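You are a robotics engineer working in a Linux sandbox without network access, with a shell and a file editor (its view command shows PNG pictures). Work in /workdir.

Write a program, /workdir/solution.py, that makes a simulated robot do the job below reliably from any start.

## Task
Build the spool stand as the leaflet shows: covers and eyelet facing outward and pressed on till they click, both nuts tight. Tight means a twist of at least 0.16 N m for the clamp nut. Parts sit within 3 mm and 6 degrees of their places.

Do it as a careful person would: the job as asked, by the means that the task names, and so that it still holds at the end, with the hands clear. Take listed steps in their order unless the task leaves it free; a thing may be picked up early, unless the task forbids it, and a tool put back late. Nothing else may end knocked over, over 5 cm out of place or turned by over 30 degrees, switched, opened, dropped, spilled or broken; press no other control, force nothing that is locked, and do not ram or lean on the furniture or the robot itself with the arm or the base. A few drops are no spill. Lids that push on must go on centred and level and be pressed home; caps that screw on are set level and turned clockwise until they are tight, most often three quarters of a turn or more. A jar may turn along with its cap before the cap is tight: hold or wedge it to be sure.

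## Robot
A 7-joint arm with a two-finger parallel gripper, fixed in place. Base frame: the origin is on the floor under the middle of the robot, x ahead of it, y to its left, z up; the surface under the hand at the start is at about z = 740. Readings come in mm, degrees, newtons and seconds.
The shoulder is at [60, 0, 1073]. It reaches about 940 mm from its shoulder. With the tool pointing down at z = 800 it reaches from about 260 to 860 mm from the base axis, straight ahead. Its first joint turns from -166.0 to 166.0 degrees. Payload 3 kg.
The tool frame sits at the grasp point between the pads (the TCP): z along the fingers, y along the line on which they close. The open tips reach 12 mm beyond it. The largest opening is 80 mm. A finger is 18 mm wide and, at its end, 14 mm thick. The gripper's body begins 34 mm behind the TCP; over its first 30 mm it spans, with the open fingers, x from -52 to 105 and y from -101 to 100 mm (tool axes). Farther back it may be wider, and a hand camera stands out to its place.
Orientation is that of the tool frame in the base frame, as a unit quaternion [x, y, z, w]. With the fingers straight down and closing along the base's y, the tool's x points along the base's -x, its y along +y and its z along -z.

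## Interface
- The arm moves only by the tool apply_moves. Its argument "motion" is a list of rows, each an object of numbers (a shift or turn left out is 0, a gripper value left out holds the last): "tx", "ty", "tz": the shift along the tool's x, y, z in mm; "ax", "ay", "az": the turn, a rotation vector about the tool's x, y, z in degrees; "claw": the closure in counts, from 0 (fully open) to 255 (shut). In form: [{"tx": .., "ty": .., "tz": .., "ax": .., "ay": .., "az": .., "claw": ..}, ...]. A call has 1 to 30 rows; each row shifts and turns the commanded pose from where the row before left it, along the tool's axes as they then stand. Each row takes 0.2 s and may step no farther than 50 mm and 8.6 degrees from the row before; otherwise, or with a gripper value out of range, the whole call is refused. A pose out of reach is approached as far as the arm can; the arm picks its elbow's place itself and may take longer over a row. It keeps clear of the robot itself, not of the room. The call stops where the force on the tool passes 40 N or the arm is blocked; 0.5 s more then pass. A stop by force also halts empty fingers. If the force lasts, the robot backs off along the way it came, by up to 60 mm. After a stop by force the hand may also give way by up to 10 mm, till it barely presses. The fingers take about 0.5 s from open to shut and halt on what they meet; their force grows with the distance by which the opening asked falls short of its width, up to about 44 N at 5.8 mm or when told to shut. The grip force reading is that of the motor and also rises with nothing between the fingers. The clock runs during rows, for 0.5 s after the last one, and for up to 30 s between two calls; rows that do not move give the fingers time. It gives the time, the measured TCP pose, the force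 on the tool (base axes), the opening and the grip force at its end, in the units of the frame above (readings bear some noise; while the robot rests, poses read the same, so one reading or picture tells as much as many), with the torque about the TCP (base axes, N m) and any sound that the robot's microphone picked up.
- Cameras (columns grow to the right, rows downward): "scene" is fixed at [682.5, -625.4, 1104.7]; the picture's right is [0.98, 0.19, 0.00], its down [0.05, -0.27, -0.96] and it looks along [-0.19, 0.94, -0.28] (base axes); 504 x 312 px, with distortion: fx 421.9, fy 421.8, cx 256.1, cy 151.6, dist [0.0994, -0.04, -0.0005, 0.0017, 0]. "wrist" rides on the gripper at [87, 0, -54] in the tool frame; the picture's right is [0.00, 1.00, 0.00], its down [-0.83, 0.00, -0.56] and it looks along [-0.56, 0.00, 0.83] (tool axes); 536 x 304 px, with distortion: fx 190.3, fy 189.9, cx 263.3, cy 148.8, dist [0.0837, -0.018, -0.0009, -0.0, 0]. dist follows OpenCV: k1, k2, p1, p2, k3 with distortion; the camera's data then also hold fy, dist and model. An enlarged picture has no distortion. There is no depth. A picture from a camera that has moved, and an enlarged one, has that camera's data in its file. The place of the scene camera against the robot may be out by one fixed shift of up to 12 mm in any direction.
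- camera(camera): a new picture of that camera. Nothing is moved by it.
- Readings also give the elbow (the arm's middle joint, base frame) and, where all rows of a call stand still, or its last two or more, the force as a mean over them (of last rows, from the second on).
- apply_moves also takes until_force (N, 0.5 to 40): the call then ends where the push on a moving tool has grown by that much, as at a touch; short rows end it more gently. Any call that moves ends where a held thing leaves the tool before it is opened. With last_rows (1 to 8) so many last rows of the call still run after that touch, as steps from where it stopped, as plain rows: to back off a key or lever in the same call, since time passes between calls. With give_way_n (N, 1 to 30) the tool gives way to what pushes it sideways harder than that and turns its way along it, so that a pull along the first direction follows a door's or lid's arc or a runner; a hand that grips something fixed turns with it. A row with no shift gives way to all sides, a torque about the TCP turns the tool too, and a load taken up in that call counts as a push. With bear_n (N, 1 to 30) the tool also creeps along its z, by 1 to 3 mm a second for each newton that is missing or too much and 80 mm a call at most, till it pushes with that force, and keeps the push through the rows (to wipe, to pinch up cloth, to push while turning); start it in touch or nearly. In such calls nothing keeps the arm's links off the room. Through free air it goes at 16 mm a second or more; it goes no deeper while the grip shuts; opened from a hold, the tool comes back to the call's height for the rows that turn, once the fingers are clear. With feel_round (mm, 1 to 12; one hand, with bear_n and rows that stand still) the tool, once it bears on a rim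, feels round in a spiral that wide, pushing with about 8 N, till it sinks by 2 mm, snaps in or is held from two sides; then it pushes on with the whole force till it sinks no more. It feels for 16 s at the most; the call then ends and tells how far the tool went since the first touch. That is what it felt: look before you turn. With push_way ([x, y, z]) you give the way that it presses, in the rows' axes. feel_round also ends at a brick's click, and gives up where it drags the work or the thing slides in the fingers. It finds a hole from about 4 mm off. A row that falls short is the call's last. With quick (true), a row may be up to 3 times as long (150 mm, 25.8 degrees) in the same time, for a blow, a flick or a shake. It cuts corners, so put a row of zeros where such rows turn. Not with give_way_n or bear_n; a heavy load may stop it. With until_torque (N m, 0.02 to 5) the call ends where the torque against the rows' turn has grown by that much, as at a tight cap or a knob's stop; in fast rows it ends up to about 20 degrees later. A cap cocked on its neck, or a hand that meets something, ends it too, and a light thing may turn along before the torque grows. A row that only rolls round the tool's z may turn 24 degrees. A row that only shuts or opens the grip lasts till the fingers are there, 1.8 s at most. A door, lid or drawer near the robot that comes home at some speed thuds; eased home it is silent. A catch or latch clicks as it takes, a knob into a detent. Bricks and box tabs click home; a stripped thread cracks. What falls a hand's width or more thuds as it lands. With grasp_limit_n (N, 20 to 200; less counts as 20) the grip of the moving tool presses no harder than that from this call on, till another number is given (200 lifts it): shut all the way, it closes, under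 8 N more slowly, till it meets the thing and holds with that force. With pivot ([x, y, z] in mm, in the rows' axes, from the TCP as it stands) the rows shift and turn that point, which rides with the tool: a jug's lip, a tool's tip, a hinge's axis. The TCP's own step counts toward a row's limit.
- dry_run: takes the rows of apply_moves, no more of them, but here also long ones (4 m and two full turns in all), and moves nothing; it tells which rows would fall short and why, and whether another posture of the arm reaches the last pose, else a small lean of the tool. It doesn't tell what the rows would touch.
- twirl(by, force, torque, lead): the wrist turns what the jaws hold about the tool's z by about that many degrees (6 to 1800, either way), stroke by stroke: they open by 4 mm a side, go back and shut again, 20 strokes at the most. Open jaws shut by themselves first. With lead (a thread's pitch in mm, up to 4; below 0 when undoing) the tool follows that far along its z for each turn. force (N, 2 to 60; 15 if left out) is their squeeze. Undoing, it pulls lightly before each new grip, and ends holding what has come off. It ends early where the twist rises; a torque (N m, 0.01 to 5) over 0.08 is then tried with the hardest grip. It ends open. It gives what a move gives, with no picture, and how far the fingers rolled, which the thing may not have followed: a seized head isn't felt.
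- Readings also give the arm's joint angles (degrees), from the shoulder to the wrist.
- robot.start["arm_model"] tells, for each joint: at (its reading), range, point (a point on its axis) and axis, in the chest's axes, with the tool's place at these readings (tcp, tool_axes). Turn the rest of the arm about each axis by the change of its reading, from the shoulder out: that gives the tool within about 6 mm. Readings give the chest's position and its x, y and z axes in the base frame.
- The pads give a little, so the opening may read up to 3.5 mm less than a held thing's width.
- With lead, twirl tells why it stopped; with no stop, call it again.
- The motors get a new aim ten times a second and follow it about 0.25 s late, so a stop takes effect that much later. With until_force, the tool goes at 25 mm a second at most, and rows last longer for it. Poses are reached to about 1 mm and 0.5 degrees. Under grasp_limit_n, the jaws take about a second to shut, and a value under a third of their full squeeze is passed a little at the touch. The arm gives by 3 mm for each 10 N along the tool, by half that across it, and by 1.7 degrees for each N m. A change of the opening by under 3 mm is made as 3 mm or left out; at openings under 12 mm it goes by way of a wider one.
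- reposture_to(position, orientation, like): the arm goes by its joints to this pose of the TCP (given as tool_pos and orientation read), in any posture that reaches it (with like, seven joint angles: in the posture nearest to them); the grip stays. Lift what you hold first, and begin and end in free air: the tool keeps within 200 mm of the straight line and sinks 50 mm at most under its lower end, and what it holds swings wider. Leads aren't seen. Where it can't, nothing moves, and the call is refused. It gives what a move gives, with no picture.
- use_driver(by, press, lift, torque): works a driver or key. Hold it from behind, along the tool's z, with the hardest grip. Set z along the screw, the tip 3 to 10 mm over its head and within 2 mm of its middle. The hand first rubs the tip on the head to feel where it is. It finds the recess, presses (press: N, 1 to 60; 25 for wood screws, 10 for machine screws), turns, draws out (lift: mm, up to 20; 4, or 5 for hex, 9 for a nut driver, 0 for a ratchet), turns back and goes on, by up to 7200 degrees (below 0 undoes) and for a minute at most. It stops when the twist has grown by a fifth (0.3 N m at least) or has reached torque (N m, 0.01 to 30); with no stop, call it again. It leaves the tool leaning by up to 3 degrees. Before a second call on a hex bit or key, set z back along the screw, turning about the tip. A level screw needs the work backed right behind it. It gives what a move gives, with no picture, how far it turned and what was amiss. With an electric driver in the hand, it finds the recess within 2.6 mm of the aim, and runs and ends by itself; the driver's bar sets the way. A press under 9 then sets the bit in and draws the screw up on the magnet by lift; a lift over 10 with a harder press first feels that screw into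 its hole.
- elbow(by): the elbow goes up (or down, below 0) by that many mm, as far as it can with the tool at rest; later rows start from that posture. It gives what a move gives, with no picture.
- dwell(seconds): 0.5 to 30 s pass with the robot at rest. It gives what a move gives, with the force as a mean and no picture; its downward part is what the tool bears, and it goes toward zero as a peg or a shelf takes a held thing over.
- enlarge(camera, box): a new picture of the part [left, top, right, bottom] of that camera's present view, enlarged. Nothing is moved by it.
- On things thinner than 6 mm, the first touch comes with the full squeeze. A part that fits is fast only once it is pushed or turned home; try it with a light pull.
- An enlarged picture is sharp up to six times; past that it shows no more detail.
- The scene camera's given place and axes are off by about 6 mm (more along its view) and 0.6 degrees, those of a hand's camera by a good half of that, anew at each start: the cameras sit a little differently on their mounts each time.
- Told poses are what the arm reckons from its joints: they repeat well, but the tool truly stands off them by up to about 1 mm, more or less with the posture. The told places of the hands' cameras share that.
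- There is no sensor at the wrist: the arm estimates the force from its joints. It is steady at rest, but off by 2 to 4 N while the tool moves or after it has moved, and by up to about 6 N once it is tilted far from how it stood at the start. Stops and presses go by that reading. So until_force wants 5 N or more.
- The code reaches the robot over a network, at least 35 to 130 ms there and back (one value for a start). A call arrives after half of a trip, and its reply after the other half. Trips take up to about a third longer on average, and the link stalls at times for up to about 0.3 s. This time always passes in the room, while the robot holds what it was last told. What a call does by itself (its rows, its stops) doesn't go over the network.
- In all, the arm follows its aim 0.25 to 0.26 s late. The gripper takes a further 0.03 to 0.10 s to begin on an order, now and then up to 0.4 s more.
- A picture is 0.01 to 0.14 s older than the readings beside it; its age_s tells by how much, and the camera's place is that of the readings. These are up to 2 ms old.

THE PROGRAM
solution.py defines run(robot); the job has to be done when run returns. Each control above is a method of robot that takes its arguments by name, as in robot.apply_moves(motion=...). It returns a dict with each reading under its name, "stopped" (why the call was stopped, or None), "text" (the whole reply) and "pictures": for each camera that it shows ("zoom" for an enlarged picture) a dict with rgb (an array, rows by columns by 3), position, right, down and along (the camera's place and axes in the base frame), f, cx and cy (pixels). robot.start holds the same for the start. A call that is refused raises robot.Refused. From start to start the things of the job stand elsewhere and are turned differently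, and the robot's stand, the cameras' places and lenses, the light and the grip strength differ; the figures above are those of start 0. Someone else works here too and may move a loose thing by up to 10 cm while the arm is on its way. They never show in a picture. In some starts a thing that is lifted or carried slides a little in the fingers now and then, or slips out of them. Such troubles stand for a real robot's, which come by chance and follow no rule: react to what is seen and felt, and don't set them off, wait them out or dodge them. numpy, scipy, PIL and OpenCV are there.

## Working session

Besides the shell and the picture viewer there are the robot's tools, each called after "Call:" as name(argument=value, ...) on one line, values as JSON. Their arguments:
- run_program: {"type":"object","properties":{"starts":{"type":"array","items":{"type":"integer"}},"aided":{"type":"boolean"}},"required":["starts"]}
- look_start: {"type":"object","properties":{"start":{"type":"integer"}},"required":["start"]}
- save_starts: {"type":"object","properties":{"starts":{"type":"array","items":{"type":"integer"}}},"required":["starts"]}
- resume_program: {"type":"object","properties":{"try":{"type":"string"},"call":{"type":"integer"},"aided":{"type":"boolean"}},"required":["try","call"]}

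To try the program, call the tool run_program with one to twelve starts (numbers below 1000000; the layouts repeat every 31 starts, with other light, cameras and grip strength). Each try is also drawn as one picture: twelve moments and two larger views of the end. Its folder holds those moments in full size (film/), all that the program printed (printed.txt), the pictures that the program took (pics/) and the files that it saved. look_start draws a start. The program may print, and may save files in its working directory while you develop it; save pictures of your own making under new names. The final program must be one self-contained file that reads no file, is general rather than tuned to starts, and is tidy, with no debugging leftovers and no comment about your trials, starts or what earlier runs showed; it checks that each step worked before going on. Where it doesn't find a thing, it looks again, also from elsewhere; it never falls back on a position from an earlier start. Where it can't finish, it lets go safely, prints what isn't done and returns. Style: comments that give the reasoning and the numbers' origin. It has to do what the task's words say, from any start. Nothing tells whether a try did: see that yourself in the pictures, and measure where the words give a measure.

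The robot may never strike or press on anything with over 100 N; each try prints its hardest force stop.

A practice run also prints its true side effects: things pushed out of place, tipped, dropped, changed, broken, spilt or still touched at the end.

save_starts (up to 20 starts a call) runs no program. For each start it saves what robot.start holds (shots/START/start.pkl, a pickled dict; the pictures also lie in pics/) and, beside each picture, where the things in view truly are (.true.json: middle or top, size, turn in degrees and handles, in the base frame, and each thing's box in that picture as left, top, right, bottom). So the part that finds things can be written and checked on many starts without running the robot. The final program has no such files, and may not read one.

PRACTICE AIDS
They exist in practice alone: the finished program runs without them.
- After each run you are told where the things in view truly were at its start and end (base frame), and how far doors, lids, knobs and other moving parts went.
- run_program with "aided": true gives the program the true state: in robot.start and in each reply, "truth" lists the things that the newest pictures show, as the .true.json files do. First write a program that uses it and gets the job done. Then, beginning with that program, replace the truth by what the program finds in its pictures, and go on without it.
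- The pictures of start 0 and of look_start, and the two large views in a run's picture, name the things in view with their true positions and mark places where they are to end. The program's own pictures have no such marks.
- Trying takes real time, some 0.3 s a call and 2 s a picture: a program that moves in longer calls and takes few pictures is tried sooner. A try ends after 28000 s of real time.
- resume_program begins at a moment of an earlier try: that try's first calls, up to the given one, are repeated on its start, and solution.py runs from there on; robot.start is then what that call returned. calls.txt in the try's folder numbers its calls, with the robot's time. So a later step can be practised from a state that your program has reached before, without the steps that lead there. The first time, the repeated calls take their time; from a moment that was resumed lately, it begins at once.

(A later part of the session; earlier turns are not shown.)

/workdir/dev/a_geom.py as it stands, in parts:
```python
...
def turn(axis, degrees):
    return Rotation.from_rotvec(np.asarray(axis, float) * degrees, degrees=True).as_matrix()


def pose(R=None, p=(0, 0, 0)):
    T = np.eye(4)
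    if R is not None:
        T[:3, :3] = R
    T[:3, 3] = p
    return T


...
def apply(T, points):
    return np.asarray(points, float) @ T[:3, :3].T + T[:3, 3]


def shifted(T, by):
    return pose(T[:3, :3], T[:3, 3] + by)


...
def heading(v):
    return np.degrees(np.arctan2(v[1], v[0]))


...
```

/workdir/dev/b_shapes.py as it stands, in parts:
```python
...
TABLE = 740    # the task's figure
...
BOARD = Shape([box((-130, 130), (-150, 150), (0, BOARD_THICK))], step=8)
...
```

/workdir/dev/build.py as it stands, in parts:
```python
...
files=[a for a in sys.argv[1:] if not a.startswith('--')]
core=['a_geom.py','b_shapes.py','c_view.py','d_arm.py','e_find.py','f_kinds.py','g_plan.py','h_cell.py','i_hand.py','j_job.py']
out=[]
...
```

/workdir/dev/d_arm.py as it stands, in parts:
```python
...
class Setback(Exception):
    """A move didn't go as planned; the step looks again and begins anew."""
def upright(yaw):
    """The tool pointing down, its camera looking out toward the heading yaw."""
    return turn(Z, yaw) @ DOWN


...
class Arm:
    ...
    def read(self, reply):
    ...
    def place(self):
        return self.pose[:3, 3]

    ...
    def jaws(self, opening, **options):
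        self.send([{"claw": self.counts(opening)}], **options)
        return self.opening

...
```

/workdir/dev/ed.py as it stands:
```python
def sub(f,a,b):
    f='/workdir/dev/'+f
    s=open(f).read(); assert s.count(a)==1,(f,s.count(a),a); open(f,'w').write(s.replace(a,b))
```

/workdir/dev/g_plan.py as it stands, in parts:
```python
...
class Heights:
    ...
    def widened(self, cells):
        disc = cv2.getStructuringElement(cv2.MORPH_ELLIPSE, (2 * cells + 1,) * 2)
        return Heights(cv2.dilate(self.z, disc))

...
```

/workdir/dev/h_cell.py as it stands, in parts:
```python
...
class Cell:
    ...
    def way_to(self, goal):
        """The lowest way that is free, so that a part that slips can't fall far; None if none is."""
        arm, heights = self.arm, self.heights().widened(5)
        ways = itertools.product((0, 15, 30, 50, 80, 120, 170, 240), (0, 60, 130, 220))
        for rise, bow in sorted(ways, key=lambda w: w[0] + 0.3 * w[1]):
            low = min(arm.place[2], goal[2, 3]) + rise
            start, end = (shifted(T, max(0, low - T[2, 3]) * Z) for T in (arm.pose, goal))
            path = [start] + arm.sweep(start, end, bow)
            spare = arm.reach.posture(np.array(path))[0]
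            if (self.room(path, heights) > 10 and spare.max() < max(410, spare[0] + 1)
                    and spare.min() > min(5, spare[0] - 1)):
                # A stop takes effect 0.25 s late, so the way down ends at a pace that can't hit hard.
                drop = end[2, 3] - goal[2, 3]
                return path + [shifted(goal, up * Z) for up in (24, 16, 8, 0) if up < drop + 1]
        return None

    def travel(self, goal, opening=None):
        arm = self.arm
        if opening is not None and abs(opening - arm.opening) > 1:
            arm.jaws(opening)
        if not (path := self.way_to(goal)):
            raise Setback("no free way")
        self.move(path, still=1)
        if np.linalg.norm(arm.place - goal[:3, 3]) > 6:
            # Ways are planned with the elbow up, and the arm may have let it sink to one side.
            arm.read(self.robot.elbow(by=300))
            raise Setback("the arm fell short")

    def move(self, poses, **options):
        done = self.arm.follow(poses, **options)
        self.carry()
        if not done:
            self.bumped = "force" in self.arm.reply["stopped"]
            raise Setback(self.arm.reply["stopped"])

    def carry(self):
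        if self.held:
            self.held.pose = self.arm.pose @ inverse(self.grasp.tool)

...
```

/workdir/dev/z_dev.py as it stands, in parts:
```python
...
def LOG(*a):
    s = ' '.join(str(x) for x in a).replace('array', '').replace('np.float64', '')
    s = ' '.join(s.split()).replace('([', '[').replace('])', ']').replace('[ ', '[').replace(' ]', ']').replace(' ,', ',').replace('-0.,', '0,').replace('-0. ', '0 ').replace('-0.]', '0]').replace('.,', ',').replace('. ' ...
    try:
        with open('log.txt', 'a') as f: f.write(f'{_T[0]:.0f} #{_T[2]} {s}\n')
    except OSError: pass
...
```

```bash
cd /workdir/dev; cat > /tmp/e.py <<'E'
from ed import sub
sub('h_cell.py','''        """The lowest way that is free, so that a part that slips can't fall far; None if none is."""
        arm, heights = self.arm, self.heights().widened(5)
        ways = itertools.product((0, 15, 30, 50, 80, 120, 170, 240), (0, 60, 130, 220))
        for rise, bow in sorted(ways, key=lambda w: w[0] + 0.3 * w[1]):
''','''        """The lowest way that is free, so that a part that slips can't fall far; None if none is.

        The table ends just before the boards, so a held part is kept over them if it can be.
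        """
        arm, heights, free = self.arm, self.heights().widened(5), []
        ways = itertools.product((0, 15, 30, 50, 80, 120, 170, 240), (0, 30, 60, 130, 220))
        for rise, bow in sorted(ways, key=lambda w: w[0] + 0.3 * w[1]):
''')
sub('h_cell.py','''                return path + [shifted(goal, up * Z) for up in (24, 16, 8, 0) if up < drop + 1]
        return None

    def travel(self, goal, opening=None):
        arm = self.arm
        if opening is not None and abs(opening - arm.opening) > 1:
            arm.jaws(opening)
        if not (path := self.way_to(goal)):
            raise Setback("no free way")
        self.move(path, still=1)
        if np.linalg.norm(arm.place - goal[:3, 3]) > 6:
            # Ways are planned with the elbow up, and the arm may have let it sink to one side.
            arm.read(self.robot.elbow(by=300))
            raise Setback("the arm fell short")
''','''                free.append(path + [shifted(goal, up * Z) for up in (24, 16, 8, 0) if up < drop + 1])
                if not self.held or self.overhang(path) < max(0, self.overhang([start, end])) + 3:
                    return free[-1]
        LOG('  overhang', [round(self.overhang(p)) for p in free]) if free else 0  # build:dev
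        return min(free, key=self.overhang, default=None)

    def overhang(self, tools):
        """How far the TCP gets outside the outline round both boards."""
        corners = np.vstack([apply(T, BOARD.hull) for T in self.boards])
        rim = ConvexHull(corners[:, :2]).equations
        return (np.array(tools)[:, :2, 3] @ rim[:, :2].T + rim[:, 2]).max()

    def travel(self, goal, opening=None):
        arm = self.arm
        if opening is not None and abs(opening - arm.opening) > 1:
            arm.jaws(opening)
        if abs(arm.joints[2]) > 80:
            self.raise_elbow()
        self.go(goal)
        if np.linalg.norm(arm.place - goal[:3, 3]) > 6:
            self.raise_elbow()
            raise Setback("the arm fell short")

    def go(self, goal):
        if not (path := self.way_to(goal)):
            raise Setback("no free way")
        self.move(path, still=1)

    def raise_elbow(self):
        """Ways are planned with the elbow up and the third joint near 0, but the arm may let it stray.

        The tool swings about while the posture changes, so that is done well above the leaflet.
        """
        azimuth = heading(self.arm.place - self.arm.reach.shoulder)
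        T = pose(upright(azimuth), turn(Z, azimuth) @ (540, 0, TABLE + 350))
        LOG('  raise elbow', self.arm.joints)  # build:dev
        self.go(T)
        if self.arm.place[2] > TABLE + 320:
            self.arm.read(self.robot.reposture_to(
                position=T[:3, 3].tolist(), orientation=Rotation.from_matrix(T[:3, :3]).as_quat().tolist(),
                like=[float(azimuth), 10, 0, 100, 0, 70, 0]))
            self.carry()
''')
E
PYTHONPATH=. python3 /tmp/e.py; grep -n "BOARD\b\|LEAFLET" b_shapes.py; sed -n 1,400p f_kinds.py
```

```text
71:BOARD = Shape([box((-130, 130), (-150, 150), (0, BOARD_THICK))], step=8)
72:LEAFLET = Shape([np.array([(x, y + d, z) for x in (-210, 210) for y, z in ((0, 0), (135, 265))
from b_shapes import *  # build:drop


# ---------------------------------------------------------------- parts and ways to hold them

class Grasp:
    """The tool's pose in the part's frame, the width held, and the gap for each finger.

    play: for a grasp with which the part can be built in, how far the pads may be off before
    they are in the way. It is 0 for any other.
    """

    def __init__(self, tool, width, gap, weakness=0.0, play=0.0):
        self.tool, self.width, self.gap = tool, width, gap
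        self.weakness, self.play, self.final = weakness, play, play > 0
        self.opening = min(80, round(width + 2 * gap, 1))
        self.intended, self.known = tool, True

    def fits(self, opening):
        """The pads give by up to 3.5 mm."""
        return -4 < opening - self.width < 2

    def slid(self, tool):
        """This grasp as it has turned out."""
        grasp = Grasp(tool, self.width, self.gap, self.weakness, self.play)
        grasp.intended, grasp.known = self.intended, self.known
        grasp.final = (np.linalg.norm((tool - self.intended)[:3, 3]) < self.play
                       and swing(tool, self.intended) < 7)
        return grasp


class Kind:
    """What the parts of one kind have in common.

    ups: the directions of the part that can be on top when it rests; the first is the usual one.
    grips: (axis, a point midway between the two faces, width, gap, mm2 of contact that do).
    finals: (axis, TCP, width, gap, play) of the grasps from above with which it is built in.
    rest: the height of the rest that the boards have for it.
    holes: where both faces have one outline, the rims that only one shows, and the plate's middle.
    askew: further directions that can be on top after a fall.
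    """

    def __init__(self, name, shape, count, ups, grips, finals, built_up=Y, round=False,
                 reversible=False, rest=0.0, holes=None, askew=()):
        self.name, self.shape, self.count, self.ups = name, shape, count, [unit(u) for u in ups]
        self.grips, self.finals, self.built_up = grips, finals, built_up
        self.round, self.reversible, self.rest, self.holes = round, reversible, rest, holes
        self.lies = self.ups + [unit(u) for u in askew]

    def resting(self, up, yaw, place):
        """The pose of a part that has its own direction up on top, and its foot at place."""
        R = turn(Z, yaw) @ axes(x=Z if up[0] else X, z=up).T
        return pose(R, place - np.r_[(R @ self.shape.middle)[:2], (self.shape.hull @ up).min()])

    def twins(self, T):
        """The poses that can't be told from T. A round part on its side has its y on top."""
        poses = [T]
        if self.round and abs(T[2, 2]) > 0.7:
            poses = [T @ pose(turn(Z, a)) for a in range(0, 360, 15)]
        elif self.round:
            poses = [pose(axes(x=np.cross(Z, T[:3, 2]), z=T[:3, 2]), T[:3, 3])]
        if self.reversible:
            poses += [P @ turned(np.eye(4), turn(Y, 180), self.shape.middle) for P in poses]
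        return poses

    def patch_sides(self):
        """Ranges for the short and the long side of the patch that the part makes in a picture."""
        thin, wide, long = np.sort(np.ptp(self.shape.hull, axis=0))
        least = 3 if self.name == "bearing" else 3 + 0.5 * (wide if self.round else thin)
        return (least, 1.3 * wide + 8), (0.6 * long, 1.2 * long + 12)

    def grasps(self):
        found = [Grasp(pose(axes(y=axis, z=-self.built_up), point), width, gap, play=play)
                 for axis, point, width, gap, play in self.finals]
        found += [grasp for grip in self.grips for grasp in self._leaning(*grip)]
        return found + [Grasp(g.tool @ pose(turn(Z, 180)), g.width, g.gap, g.weakness, g.play)
                        for g in found]

    def _leaning(self, axis, middle, width, gap, enough):
        """For each lean about the closing line, the TCPs at which the pads get a good hold.

        Worked out on a raster of half millimetres across that line.
        """
        top = Y if axis is Z else Z
        plane = np.array([np.cross(axis, top), top])
        ticks = np.arange(-90, 91) / 2
        cells = np.dstack(np.meshgrid(ticks, ticks)).reshape(-1, 2)
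        points = middle + cells @ plane

        def solid(at):
            return (self.shape.distance(points + at * axis) < 0).astype(np.float32)

        def overlap(raster, outline, R):
            kernel = np.zeros((141, 141), np.float32)
            corners = np.array(outline) @ R[:, ::2].T @ plane.T
            cv2.fillConvexPoly(kernel, cv2.convexHull((corners * 2 + 70.5).astype(np.int32)), 1)
            return cv2.filter2D(raster.reshape(181, 181), -1, kernel,
                                borderType=cv2.BORDER_CONSTANT).ravel() / 4

        faces = [solid(s * (width / 2 - 0.35)) for s in (-1, 1)]
        blocked = np.max([solid(s * (width / 2 + d)) for s in (-1, 1)
                          for d in np.linspace(0.6, gap + FINGER, 6)], axis=0)
        pad = np.array([(s * x, z) for x, z in PAD_OUTLINE for s in (-1, 1)])
        path = np.vstack([pad + 1.1 * unit(pad), [(-11, -32), (11, -32)]])
        for angle in range(0, 360, 3):
            R = axes(y=axis, z=turn(axis, angle) @ -top)
            ups = [up for up in self.ups if abs(up @ axis) < 0.2 and -R[:, 2] @ up > 0.44]
            # Only a grasp that serves for two ways of resting needs a finely chosen lean.
            if not ups or len(ups) == 1 and angle % 15:
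                continue
            hold = np.minimum(*(overlap(face, pad, R) for face in faces)) / enough
            free = overlap(blocked, path, R) < 0.1
            free &= points @ R[:, 2] - (self.shape.hull @ R[:, 2]).min() < 31
            tips = np.array([points @ up + (pad @ R[:, ::2].T @ up).min()
                             - (self.shape.hull @ up).min() for up in ups])
            astray = np.linalg.norm(cells + 6 * plane @ R[:, 2], axis=1)
            merit = np.minimum(hold, 1) + 0.015 * tips.sum(0) - 0.001 * astray ** 2
            chosen = {np.where(ok, merit, -99).argmax() for floor in (-2.5, 1.3, 3)
                      if (ok := free & (hold > 0.45) & (tips.min(0) > floor)).any()}
            for i in sorted(chosen):
                yield Grasp(pose(R, points[i]), width, gap,
                            3 * max(0, 1 - hold[i]) + 0.8 * (gap < 2) + 10 / enough)


# The notch takes one finger with 1.2 mm to spare on each side. Nothing else on a cover can be
# gripped lengthwise, as a quarter turn about its length needs.
NOTCH = (8.6 + 57) / 2, 57 - 8.6, 1.3
KINDS = [
    Kind("rail", RAIL, 2, [Z, Y, (0, 0.13, -1)],
         [(X, (0, 6, 8), 60, 4, 70)]
         + [(X, (s * NOTCH[0], 29, 2.4), *NOTCH[1:], 30) for s in (-1, 1)]
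         + [(Y, (x, 12.05, 9), 23.7, 4, 70) for x in (-20, 0, 20)]
         + [(Y, (x, 30.05, 2.4), 35.3, 4, 50) for x in (-48, 48)],
         # A pad right over the notch, which is as wide as it is, would wedge in it.
         [(Z, (x, 27.5, 6.65), 13.3, 3.5, 3) for x in (-6, 6)]),
    Kind("bearing", BEARING, 4, [Z, Y], [(X, (0, 0, 3.5), 21.8, 3, 34), (Z, (0, 0, 3.5), 6.5, 4, 60)],
         [(X, (0, 6.5, 7), 21.8, 2.5, 2.5)], round=True, reversible=True, rest=3.5),
    Kind("cover", COVER, 2, [Z, Y, -Z],
         [(X, (s * NOTCH[0], 17, 2.5), *NOTCH[1:], 32) for s in (-1, 1)]
         + [(Y, (x, 17.65, 2.5), 35.3, 4, 60) for x in (-42, 42)],
         [(X, (s * NOTCH[0], 27, 2.5), *NOTCH[1:], 3.5) for s in (-1, 1)],
         rest=8, holes=(COVER_HOLES, 2.5)),
    Kind("bar", BAR, 1, [Z], [(Y, (0, 0, 4), 15.8, 4, 90)], [(Y, (0, 0, 13.4), 15.8, 4, 3)],
         built_up=Z, reversible=True, rest=6),
    Kind("nut", NUT, 2, [Z, Y, -Z], [(X, (0, 0, 8), 23.5, 4, 45), (Z, (0, 0, 6.5), 13, 4, 40)],
         [(X, (0, 0, 16.4), 23.5, 4, 3)], built_up=Z, round=True),
    Kind("guide", GUIDE, 1, [Z, Y, -Z, (1, 0.03, 0), (-1, 0.03, 0)],
         [(X, (0, 24, 5), 21.8, 4, 80), (X, (0, 45, 5), 23.8, 4, 42), (Y, (0, 28.6, 5), 56.6, 4, 42),
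          (Z, (0, 28, 5), 9.8, 4, 90)],
         [(X, (0, 48, 5), 23.8, 4, 3), (Z, (0, 46, 5), 9.8, 4, 3)], holes=(GUIDE_MOUTH, 5)),
    Kind("eyelet", EYELET, 1, [Z, Y, -Z],
         [(X, (0, 0, 11.5), 15.9, 3.5, 32), (Z, (0, 0, 8.05), 15.5, 4, 40)],
         [(X, (0, 6.3, 16.8), 15.9, 3, 2.5)], round=True, askew=[(0, 1, 0.4)])]
```

```bash
cd /workdir/dev; cat e_find.py; grep -n "seed cover\|SETBACK\|STEP" ../runs/041_start97/log.txt | sed -n 1,90p
```

```text
from b_shapes import *  # build:drop
from c_view import *  # build:drop
from z_dev import LOG, TRACE  # build:drop


# ---------------------------------------------------------------- finding things

LEVEL = (8, 8, 1e-3, 1e-3, 1e-3, 4)    # the freedom of a thing that stands flat on the table

# Hue, saturation and brightness after the table has been made a neutral grey of 1.
COLOURS = {
    "wood": ((28, 0.28, 0.3), (42, 0.6, 3)),
    "cloth": ((158, 0.3, 0.08), (205, 1, 3)),
    "rail": ((250, 0.3, 0.15), (290, 1, 3)),
    "guide": ((108, 0.25, 0.12), (153, 1, 3)),
    "bar": ((43, 0.55, 0.4), (62, 1, 3)),
    "eyelet": ((4, 0.55, 0.24), (27, 1, 3)),
    "bearing": ((210, 0.27, 0.08), (243, 1, 3))}


def table_colour(views):
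    """The commonest tint among the brighter half of the pixels."""
    pixels = np.vstack([v.rgb[::3, ::3].reshape(-1, 3) for v in views]) + 1.0
    pixels = pixels[pixels.sum(1) > np.median(pixels.sum(1))]
    tint = np.log(pixels[:, ::2] / pixels[:, 1:2])
    counts, edges, _ = np.histogram2d(*tint.T, bins=80, range=[(-0.4, 0.4)] * 2)
    peak = np.unravel_index(ndimage.gaussian_filter(counts, 2).argmax(), counts.shape)
    return np.median(pixels[np.linalg.norm(tint - edges[list(peak)], axis=1) < 0.04], axis=0)


def colour_mask(view, name, grey):
    smooth = cv2.GaussianBlur(view.rgb, (0, 0), 0.8)
    rgb = (smooth / grey).astype(np.float32)
    hsv = cv2.cvtColor(rgb, cv2.COLOR_RGB2HSV)
    # White, black and steel depend on the lamp, so they are judged against 50 mm round about.
    size = int(np.clip(50 * view.scale(view.on_plane(view.size / 2, TABLE)), 9, 250))
    around = np.ones((size, size), np.uint8)
    if name in COLOURS:
        # In the dark, grain alone makes for some saturation.
        mask = (cv2.inRange(hsv, *COLOURS[name]) > 0) & (hsv[..., 1] * hsv[..., 2] > 0.05)
    elif name == "cover":
        mask = (rgb > 1.13 * cv2.morphologyEx(rgb, cv2.MORPH_OPEN, around)).all(2)
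        mask &= (hsv[..., 1] < 0.17) & (hsv[..., 2] > 0.85)
    elif name == "nut":
        mask = rgb[..., 0] < 0.68 * cv2.morphologyEx(rgb[..., 0], cv2.MORPH_CLOSE, around)
        mask &= hsv[..., 1] < 0.33
    else:
        change = np.log((smooth + 12.0) / (cv2.medianBlur(smooth, size | 1) + 12.0))
        mask = (np.ptp(change, axis=2) > 0.2) | (abs(change.mean(2)) > 0.22)
    return (mask & (view.open > 0)).astype(np.uint8)


def blobs(views, name, grey, height, short, long):
    """Middles of the patches of a colour whose sides lie in these ranges, the best seen first."""
    fill = {"bearing": 0.1, "steel": 0.55}.get(name, 0.4)
    found = []
    for view in views:
        mask = colour_mask(view, name, grey)
        if name == "bearing":
            # Seen from aslant, the ring of its seal breaks up.
            size = int(np.clip(5 * view.scale(view.on_plane(view.size / 2, TABLE)), 1, 25))
            mask = cv2.morphologyEx(mask, cv2.MORPH_CLOSE, np.ones((size | 1,) * 2, np.uint8))
        outlines = cv2.findContours(mask, cv2.RETR_EXTERNAL, cv2.CHAIN_APPROX_NONE)[0]
        clear = cv2.erode(view.open, np.ones((7, 7), np.uint8), borderValue=0)
        for pixels in (o[:, 0] for o in outlines if len(o) > 12):
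            ground = view.on_plane(pixels, height)[:, :2].astype(np.float32)
            middle, sides, _ = cv2.minAreaRect(ground)
            if (short[0] < min(sides) < short[1] and long[0] < max(sides) < long[1]
                    and cv2.contourArea(ground) > fill * np.prod(sides)):
                middle = np.r_[middle, height]
                whole = clear[pixels[:, 1], pixels[:, 0]].all()
                steep = unit(view.eye - middle)[2]
                found.append((whole + steep * min(view.scale(middle), 2) / 2, middle, view))
    return [f[1:] for f in sorted(found, key=lambda f: -f[0])]


def seeing(views, point, radius):
    """The views that take in a place, those first that have it nearest their middle."""
    views = [v for v in views if v.inside(v.project(point), -0.5 * radius * v.scale(point))]
    return sorted(views, key=lambda v: np.linalg.norm(v.project(point) - v.size / 2))


def best_fit(shape, starts, views, sigma, reaches, screens=(), frame=np.eye(3)):
    fits = [fit(shape, T, views, sigma, reaches, screens, frame) for T in starts]
    return max(fits, key=lambda f: f[1])


def find_boards(views, grey):
    boards = []
    for middle, _ in blobs(views, "wood", grey, TABLE + BOARD_THICK, (170, 330), (200, 370)):
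        if all(np.linalg.norm(middle - T[:3, 3]) > 150 for T in boards):
            near = seeing(views, middle, 200)
            rests = [pose(turn(Z, a), (*middle[:2], TABLE)) for a in range(0, 180, 4)]
            starts = scan(BOARD, rests, grid(64, 8), near[:2], 8)[:2]
            T, quality = best_fit(BOARD, starts, near, LEVEL, (12, 8, 5, 3))
            LOG('board', T[:3, 3].round(), round(quality, 2))  # build:dev
            if quality > 0.3:
                boards.append(T)
    return boards


def find_base(views, near, screens=()):
    rests = [pose(turn(Z, a), (*near[:2], TABLE)) for a in range(0, 360, 5)]
    views = seeing(views, near, 100)
    starts = scan(BASE, rests, grid(126, 7), views[:1], 7)[:3]
    T, quality = best_fit(BASE, starts, views, LEVEL, (8, 6, 4, 3, 2), screens)
    return base_way_round(T, views), quality


def base_way_round(T, views):
    """Only the guide's socket tells the base's two ends apart."""
    return max((T, T @ pose(turn(Z, 180))), key=lambda P: match(SOCKET, P, views, [(BASE, P, -0.1)]))


def find_leaflet(views, near, facing):
    rests = [pose(turn(Z, facing + a), (*near[:2], TABLE)) for a in range(-24, 25, 2)]
    starts = scan(LEAFLET, rests, grid((160, 88), 8, turn(Z, facing)), views, 8)[:3]
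    return best_fit(LEAFLET, starts, views, LEVEL, (10, 7, 5, 3))


def rough_mount(views, base):
    """The camera's shift on its mount and the base's pose, near enough for calibrate.

    The base has too many parallel edges to be followed from afar, so each view is searched on
    its own. In each the base seems displaced by the mount's shift, turned as the camera is.
    """
    rests = [base @ pose(turn(Z, a)) for a in (-3, -1.5, 0, 1.5, 3)]
    shifts = box(range(-18, 19, 2), range(-18, 19, 2), range(-9, 10, 3))
    fits = [best_fit(BASE, scan(BASE, rests, shifts, [view], 2)[:3], [view], (3, 3, 4, 0.3, 0.3, 2),
                     (3, 2, 1.5, 1, 0.7)) for view in views]
    # The unknowns are the shift and the base's x and y; a poor fit counts for little.
    rows, values = [np.eye(3, 5) / 3.5], [np.zeros(3)]
    for view, (T, quality) in zip(views, fits):
        rows.append(np.hstack([-view.told[:3, :3], np.eye(3, 2)]) * 4 * quality ** 4)
        values.append((T[:3, 3] - TABLE * Z) * 4 * quality ** 4)
    found = np.linalg.lstsq(np.vstack(rows), np.concatenate(values), rcond=None)[0]
    yaw = heading(sum(T[:3, 0] * quality ** 4 for T, quality in fits))
    LOG('rough', [round(q, 2) for _, q in fits], found.round(1))  # build:dev
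    return pose(p=found[:3]), pose(turn(Z, yaw), (*found[3:], TABLE))


def calibrate(views, things, mount):
    """The hand camera's true pose on its mount, from level things seen from several sides.

    things: [shape, pose] pairs; their places and headings are corrected along with it.
    """
    count = 6 + 3 * len(things)
    # The task's figures for the mount's error, 3.5 mm and 0.35 degrees, hold it loosely.
    prior = np.r_[np.repeat([3.5, np.radians(0.35)], 3), np.tile([20, 20, 0.2], len(things))] ** -2
    for reach in (3, 2, 1.5, 1, 0.7, 0.7):
        normal, pull = np.diag(prior), np.zeros(count)
        pull[:6] = -prior[:6] * np.r_[mount[:3, 3], np.radians(rotation_vector(mount[:3, :3]))]
        for view in views:
            view.pose = view.told @ mount
            for i, (shape, T) in enumerate(things):
                points, slope, miss, weight, _ = measure(view, shape, T, reach)
                rows = np.zeros((len(miss), count))
                rows[:, :3] = -slope @ view.pose[:3, :3]
                rows[:, 3:6] = -np.cross(points - view.eye, slope) @ view.pose[:3, :3]
                rows[:, 6 + 3 * i:8 + 3 * i] = slope[:, :2]
                rows[:, 8 + 3 * i] = np.cross(points - T[:3, 3], slope)[:, 2]
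                normal += rows.T @ (rows * weight[:, None])
                pull += rows.T @ (weight * miss)
        step = np.linalg.solve(normal, pull)
        mount = mount @ pose(turn(np.degrees(step[3:6]), 1), step[:3])
        for thing, (x, y, a) in zip(things, step[6:].reshape(-1, 3)):
            thing[1] = shifted(thing[1] @ pose(turn(Z, np.degrees(a))), (x, y, 0))
    for view in views:
        view.pose = view.told @ mount
    return mount


def silhouette(view, shape, T):
    drawn = np.zeros_like(view.open)
    for corners in shape.corners:
        outline = cv2.convexHull(view.project(apply(T, corners)).round().astype(np.int32))
        cv2.fillConvexPoly(drawn, outline, 1)
    return drawn & view.open


def colour_share(kind, T, view, grey):
    """How well the part's outline and the patch of its colour cover each other, up to 1."""
    drawn, mask = silhouette(view, kind.shape, T), colour_mask(view, kind.name, grey)
    around = cv2.dilate(drawn, np.ones((3, 3), np.uint8),
                        iterations=int(np.clip(4 * view.scale(T[:3, 3]), 1, 50)))
    share = (mask & drawn).sum() / max(1, ((mask & around) | drawn).sum())
    if kind.name == "bearing":
        # Only its seals are blue, and from the side they don't show.
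        return np.clip(share / 0.15, 0.6 * (abs(unit(view.eye - T[:3, 3]) @ T[:3, 2]) < 0.35), 1)
    return min(1, share / 0.65)


def levelled(kind, T, within):
    """T, set truly level if it is that near to one of the part's ways of resting."""
    T = kind.twins(T)[0]
    top = max((T[:3, :3] @ up for up in kind.lies), key=lambda top: top[2])
    if 1e-6 < angle_between(top, Z) < within:
        R = turn(unit(np.cross(top, Z)), angle_between(top, Z))
        return turned(T, R, apply(T, kind.shape.middle))
    return T


def is_level(kind, T):
    return any(angle_between(kind.twins(T)[0][:3, :3] @ up, Z) < 0.3 for up in kind.lies)


def right_way_round(kind, T, view, screens=()):
    """T, turned over if the holes that only one face has tell so, where that face is well seen.

    The rims' match is over 0.55 where they are, and under 0.35 on the blank face.
    """
    if kind.holes:
        holes, middle = kind.holes
        centre = holes.points.mean(0)
        facing = unit(view.eye - apply(T, centre)) @ T[:3, 2] * np.sign(centre[2] - middle)
        poses = T, T @ turned(np.eye(4), turn(Y, 180), middle * Z)
        showing, blank = poses if facing > 0 else poses[::-1]
        if abs(facing) > 0.45 and len(view.visible_edges(holes, showing, screens)[0]) >= 25:
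            share = match(holes, showing, [view], screens)
            return showing if share > 0.55 else blank if share < 0.25 else T
    return T


def fit_resting(kind, T, views, screens=(), span=5, rise=1.5):
    """Follows a part that lies within span of T, and within rise of its height.

    It is taken as level unless a tilt fits better. A part that is known to be level at that
    height has to fit badly before a tilt is even tried.
    """
    shape, centre = kind.shape, apply(T, kind.shape.middle)
    yaws = [0] if kind.round and abs(T[2, 2]) > 0.7 else np.arange(-2, 3) * min(4, 80 / shape.radius)
    T = scan(shape, [turned(T, turn(Z, a), centre) for a in yaws], grid(span, span / 8),
             views[:1], span / 8)[0]
    flat, centre, reaches = levelled(kind, T, 25), apply(T, shape.middle), (2, 1.5, 1, 0.7, 0.5)
    best = fit(shape, flat, views, (2, 2, rise, 0.02, 0.02, 2), reaches, screens)
    length = level(max(T[:3, :3].T, key=lambda axis: -abs(axis[2])))
    doubtful = 0.55 if rise < 1 and is_level(kind, T) else 0.85
    for below, tilts in ((doubtful, (-6, 6)), (0.55, (-30, -17, 17, 30))):
        if best[1] < below:
            starts = [T] + [turned(flat, turn(axis, a), centre)
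                            for axis in (length, np.cross(Z, length)) for a in tilts]
            tilted = best_fit(shape, starts, views, (2, 2, 2, 2, 2, 2), (3,) + reaches, screens)
            if tilted[1] > best[1] + (0.15 if kind.round or kind.rest or tilts[0] < -6 else 0.07):
                best = tilted
    return kind.twins(best[0])[0], best[1]


def bed(kind, T, view, ground, screens=()):
    """Slides a fitted part along the line of sight till it lies on the ground or on its rest.

    A picture gives the distance to about 2 mm only. Where that spoils the fit, the part lies
    on something else and is left as it was. Returns the pose and its match.
    """
    points = apply(T, kind.shape.points)
    gap = (points[:, 2] - ground(points)).min()
    floor = kind.rest * (abs(T[2, 2]) > 0.95 and gap > 0.35 * kind.rest)
    ray = view.eye - apply(T, kind.shape.middle)
    lean = 0.05 if is_level(kind, T) else 1
    bedded, quality = fit(kind.shape, shifted(T, ray / ray[2] * (floor - gap)), [view],
                          (1, 1, 0.05, lean, lean, 1), (1, 0.7, 0.5), screens)
    free = match(kind.shape, T, [view], screens) - 0.12
    return (bedded, quality) if quality > free or gap < -2 else (T, free)


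def recognise(kind, seed, view, others, grey, ground, screens=()):
    """The pose that best explains a patch of the part's colour, and how well it does.

    view: an enlarged picture of it. others: pictures from elsewhere, which fix its height.
    ground: gives the height of what lies under points.
    """
    shape = kind.shape
    step = np.clip(shape.radius / 14, 1.2, 3)
    best = None, 0
    for up in kind.lies:
        yaws = [0] if kind.round and abs(up[2]) > 0.9 else range(0, 360, 6 if step > 2.5 else 10)
        rests = [kind.resting(up, a, np.r_[seed[:2], ground([seed]) + 2]) for a in yaws]
        # The patch's middle was taken at a guessed height, so it is off along the line of sight.
        ray = view.eye - seed
        rests = [shifted(T, np.r_[ray[:2] / ray[2] * (apply(T, shape.middle) - seed)[2], 0])
                 for T in rests]
        starts = scan(shape, rests, grid(4 + 0.3 * shape.radius, step), [view], step)
        rivals = [T for T in starts if angle_between(T[:3, 0], starts[0][:3, 0]) > 40]
        for T in starts[:1] + rivals[:1]:
            T = fit(shape, T, [view] + others, (3, 3, 3, 0.02, 0.02, 4), (4, 3, 2, 1.5), screens)[0]
            if colour_share(kind, T, view, grey) > 0.6:
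                T = fit_resting(kind, T, [view] + others, screens, 3)[0]
            T, merit = bed(kind, right_way_round(kind, T, view, screens), view, ground, screens)
            merit *= colour_share(kind, T, view, grey)
            # Any straight edge would do for a white part that is mostly out of the picture.
            pixels = view.project(apply(T, shape.points))
            in_sight = (view.inside(pixels) * view.sample(view.open, pixels[None])[0]).mean()
            merit *= in_sight ** (0.7 if kind.name in COLOURS else 2)
            # The eyelet's rest, a black ring, differs from a nut mainly by its wider hole.
            if shape is NUT and abs(T[2, 2]) > 0.7:
                merit *= min(1, 0.5 + match(NUT_HOLE, T, [view], screens))
            merit += 0.07 * (T[2, 2] > 0.9)
            if merit > best[1]:
                best = T, merit
    return best


def in_fingers(shape, expected, tool, view):
    """The pose of a held part, and its match.

    Between flat pads it mostly slides and turns along them, but a knock may also cock it.
    The farther a pose is from the one expected, the better it has to fit.
    """
    frame, pads = tool[:3, :3], apply(tool, 5 * Z)

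    def slid(turns, reach):
        rests = [turned(expected, turn(frame[:, 1], a), pads) for a in turns]
        shifts = grid((reach, 9), 0.75, frame[:, [0, 2, 1]])
        # A slide along the line of sight hardly shows, so it is taken to have been downward.
        toll = 0.11 / reach * np.linalg.norm(shifts * (1, 1, 0.3), axis=1)
        return best_fit(shape, scan(shape, rests, shifts, [view], 0.75, toll)[:3], [view],
                        (1, 0.3, 1, 0.5, 2, 0.3), (1.5, 1, 0.7, 0.5), frame=frame)

    def cocked():
        starts = [shifted(turned(expected, turn(frame @ spin, 1), pads), down * frame[:, 2])
                  for spin in box((-4, 0, 4), (-8, 0, 8), (-3, 0, 3)) for down in (0, 3)]
        return best_fit(shape, starts, [view], (1, 0.7, 1, 1.5, 2, 1.5), (2.5, 1.5, 1, 0.7, 0.5),
                        frame=frame)

    T, quality = fit(shape, expected, [view], (0.5, 0.25, 0.5, 0.3, 1, 0.3), (1.2, 0.8, 0.5, 0.5),
                     frame=frame)
    for below, margin, search in (
            (0.9, 0.1, lambda: slid(range(-12, 13, 3), 9)), (0.8, 0.15, cocked),
            (0.6, 0.15, lambda: slid(range(-90, 91, 4), max(9, 0.25 * shape.radius)))):
        if quality < below:
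            other, better = search()
            apart = view.project(apply(T, shape.points)) - view.project(apply(other, shape.points))
            apart = np.linalg.norm(apart, axis=1).mean() / view.scale(pads)
            LOG('  inspect', below, round(quality, 2), round(better, 2), round(apart, 1), [(((apply(P, shape.middle) - apply(expected, shape.middle)) @ frame).round(1), (rotation_vector(P[:3, :3] @ expected[:3, :3].T) @ frame).round(1)) for P in (T, other)])  # build:dev
            if better > max(quality + margin, 0.55) and apart > (0.5 if quality < 0.7 else 1):
                T, quality = other, better
    return T, quality
11:39 #26 seed cover [388 580] 0.71 ([388 580.3 759.8] [0 0 1])
12:39 #27 seed cover [494 690] 0.23 ([524.9 714.5 743.7] [0 0 1])
13:39 #28 seed cover [582 501] 0.07 ([581.9 487.7 751.8] [0 0 1])
19:76 #41 seed cover [806 201] 0.88 ([805.2 199.6 759.8] [0 0 1])
20:76 #42 seed cover [539 491] 0.33 ([526.6 500.7 743.8] [0 0 1])
21:76 #43 seed cover [579 589] 0.09 ([567.2 583.5 751.8] [0 0 1])
22:76 #44 seed cover [684 430] 0.11 ([671.6 412.1 751.8] [0 0 1])
23:76 #45 seed cover [460 398] 0.1 ([444.6 411.7 751.7] [0 0 1])
27:131 #67 STEP 0 rail 433
32:158 #78 SETBACK stopped in row 2: the held thing left the tool; the commanded pose is now the measured one
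33:158 #78 STEP 0 rail 481
61:372 #223 STEP 1 rail 699
81:516 #315 STEP 2 bearing 858
99:609 #388 STEP 3 bearing 960
116:708 #465 STEP 4 bearing 1081
134:808 #544 STEP 5 bearing 1199
152:912 #622 STEP 6 cover 1330
185:1082 #733 STEP 7 cover 1520
199:1152 #774 SETBACK stopped in row 11: the held thing left the tool; the commanded pose is now the measured one
200:1153 #775 STEP 7 cover 1598
205:1168 #793 seed cover [590 594] 0.17 ([584.2 616.4 751.8] [0 0 1])
206:1172 #800 seed cover [522 497] 0.2 ([500.7 483.2 751.8] [0 0 1])
207:1181 #807 seed cover [455 416] 0.24 ([460.5 444.1 743.8] [0 0 1])
208:1181 #808 seed cover [619 135] 0.07 ([631.4 110.7 751.8] [0 0 1])
209:1190 #815 seed cover [504 474] 0.23 ([482.5 464.9 743.8] [0 0 1])
210:1190 #816 seed cover [646 280] 0.15 ([643.5 261 751.8] [0 0 1])
211:1205 #829 seed cover [576 589] 0.09 ([567.1 580.6 751.8] [0 0 1])
212:1213 #842 seed cover [510 502] 0.17 ([495.5 481.6 751.8] [0 0 1])
213:1213 #843 seed cover [522 442] 0.15 ([498.2 429.2 765.7] [0 1 0])
214:1226 #856 seed cover [665 331] 0.08 ([651.9 334.1 751.7] [0 0 1])
215:1234 #863 seed cover [486 436] 0.22 ([468.2 436.8 751.8] [0 0 1])
216:1247 #882 seed cover [452 419] 0.07 ([438.5 442.1 751.7] [0 0 1])
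217:1252 #889 seed cover [414 382] 0.19 ([422.2 410.1 743.8] [0 0 1])
218:1252 #890 seed cover [825 363] 0.07 ([810 387.6 751.8] [0 0 1])
219:1260 #898 seed cover [739 534] 0.29 ([740.1 551.2 751.8] [0 0 1])
220:1272 #905 seed cover [581 511] 0.09 ([566.3 503.7 751.8] [0 0 1])
221:1278 #912 seed cover [576 590] 0.09 ([566.8 582 751.8] [0 0 1])
222:1278 #913 seed cover [764 352] 0.13 ([746.9 349.4 743.8] [0 0 1])
223:1284 #920 seed cover [599 56] 0.09 ([615.9 69.4 751.8] [0 0 1])
224:1284 #920 SETBACK no cover in sight
225:1286 #921 STEP 7 cover 1833
230:1293 #932 seed cover [511 489] 0.26 ([534.5 505.1 751.5] [0 -0.46 0.89])
231:1293 #933 seed cover [646 277] 0.16 ([668.7 277 743.8] [0 0 1])
232:1298 #940 seed cover [713 332] 0.14 ([702 307.9 743.8] [0 0 1])
233:1298 #941 seed cover [712 549] 0.32 ([711.6 581.6 743.7] [0 0 1])
234:1304 #948 seed cover [525 510] 0.16 ([512.3 491.3 751.8] [0 0 1])
235:1304 #949 seed cover [781 384] 0.11 ([773 375.6 743.7] [0 0 1])
236:1309 #956 seed cover [482 444] 0.26 ([469.8 451.2 743.8] [0 0 1])
237:1309 #957 seed cover [565 650] 0.41 ([585.2 659.5 751.7] [0 0 1])
238:1319 #964 seed cover [640 270] 0.15 ([666.1 274.4 743.8] [0 0 1])
239:1324 #971 seed cover [581 490] 0.07 ([577.2 466.4 751.7] [0 0 1])
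240:1324 #972 seed cover [532 682] 0.22 ([564.5 686 743.7] [0 0 1])
241:1335 #979 seed cover [575 588] 0.1 ([565.8 580.8 751.7] [0 0 1])
242:1335 #980 seed cover [764 352] 0.13 ([746.8 349 743.8] [0 0 1])
243:1335 #981 seed cover [680 438] 0.12 ([663.2 450.2 751.8] [0 0 1])
244:1342 #988 seed cover [729 348] 0.19 ([717.8 322.6 743.8] [0 0 1])
245:1342 #989 seed cover [699 327] 0.2 ([724.6 328.9 743.8] [0 0 1])
246:1342 #991 seed cover [517 477] 0.29 ([497.5 486.3 757.7] [0.03 0.87 -0.49])
247:1365 #998 seed cover [515 496] 0.29 ([517.7 498.5 751.8] [0 0 1])
248:1365 #999 seed cover [562 586] 0.09 ([540.9 567.5 751.8] [0 0 1])
249:1376 #1006 seed cover [560 513] 0.09 ([558.9 497 751.8] [0 0 1])
250:1384 #1019 seed cover [483 439] 0.09 ([485.1 431 751.7] [0 0 1])
251:1388 #1026 seed cover [757 347] 0.07 ([739.5 339.2 751.8] [0 0 1])
252:1392 #1033 seed cover [672 291] 0.16 ([668.6 276.6 743.8] [0 0 1])
253:1401 #1046 seed cover [413 381] 0.21 ([420.5 408.6 743.8] [0 0 1])
254:1401 #1047 seed cover [461 396] 0.11 ([483.3 386.5 751.8] [0 0 1])
255:1401 #1048 seed cover [830 364] 0.07 ([859.3 350.2 751.8] [0 0 1])
256:1411 #1055 seed cover [483 723] 0.11 ([501.9 728.8 751.8] [0 0 1])
257:1420 #1068 seed cover [575 590] 0.09 ([566.5 581.5 751.7] [0 0 1])
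258:1420 #1069 seed cover [759 347] 0.11 ([740 346.5 743.8] [0 0 1])
259:1427 #1076 seed cover [606 53] 0.09 ([614.5 70.8 751.8] [0 0 1])
260:1427 #1076 SETBACK no cover in sight
261:1430 #1077 STEP 7 cover 2040
266:1439 #1094 seed cover [718 336] 0.2 ([712.7 317.7 743.8] [0 0 1])
267:1439 #1095 seed cover [682 316] 0.07 ([710.3 315.3 743.8] [0 0 1])
268:1439 #1096 seed cover [709 550] 0.34 ([715 578.7 743.7] [0 0 1])
269:1447 #1103 seed cover [782 387] 0.11 ([774.1 377.3 743.7] [0 0 1])
270:1451 #1110 seed cover [483 444] 0.27 ([498.7 429.7 765.7] [0 1 0])
271:1451 #1111 seed cover [566 650] 0.42 ([585.5 659.8 751.7] [0 0 1])
272:1464 #1119 seed cover [527 497] 0.32 ([508.1 494.1 762.9] [0.01 0.89 -0.45])
273:1464 #1120 seed cover [480 453] 0.46 ([498.6 429.3 765.7] [0 1 0])
274:1464 #1121 seed cover [646 275] 0.13 ([645 254.3 743.8] [0 0 1])
275:1482 #1128 seed cover [574 493] 0.08 ([551.7 498.8 759.7] [0 0 1])
276:1482 #1130 seed cover [739 533] 0.3 ([736.8 553 751.7] [0 0 1])
277:1497 #1137 seed cover [574 592] 0.09 ([567.6 582.3 751.8] [0 0 1])
278:1497 #1138 seed cover [759 346] 0.12 ([738.8 335.7 751.8] [0 0 1])
279:1502 #1145 seed cover [729 349] 0.22 ([724.3 328.8 743.8] [0 0 1])
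280:1502 #1146 seed cover [703 326] 0.13 ([698.4 304.7 743.8] [0 0 1])
281:1512 #1153 seed cover [517 496] 0.29 ([518.4 499.1 751.8] [0 0 1])
282:1512 #1154 seed cover [522 457] 0.2 ([533.1 456.6 751.8] [0 0 1])
```

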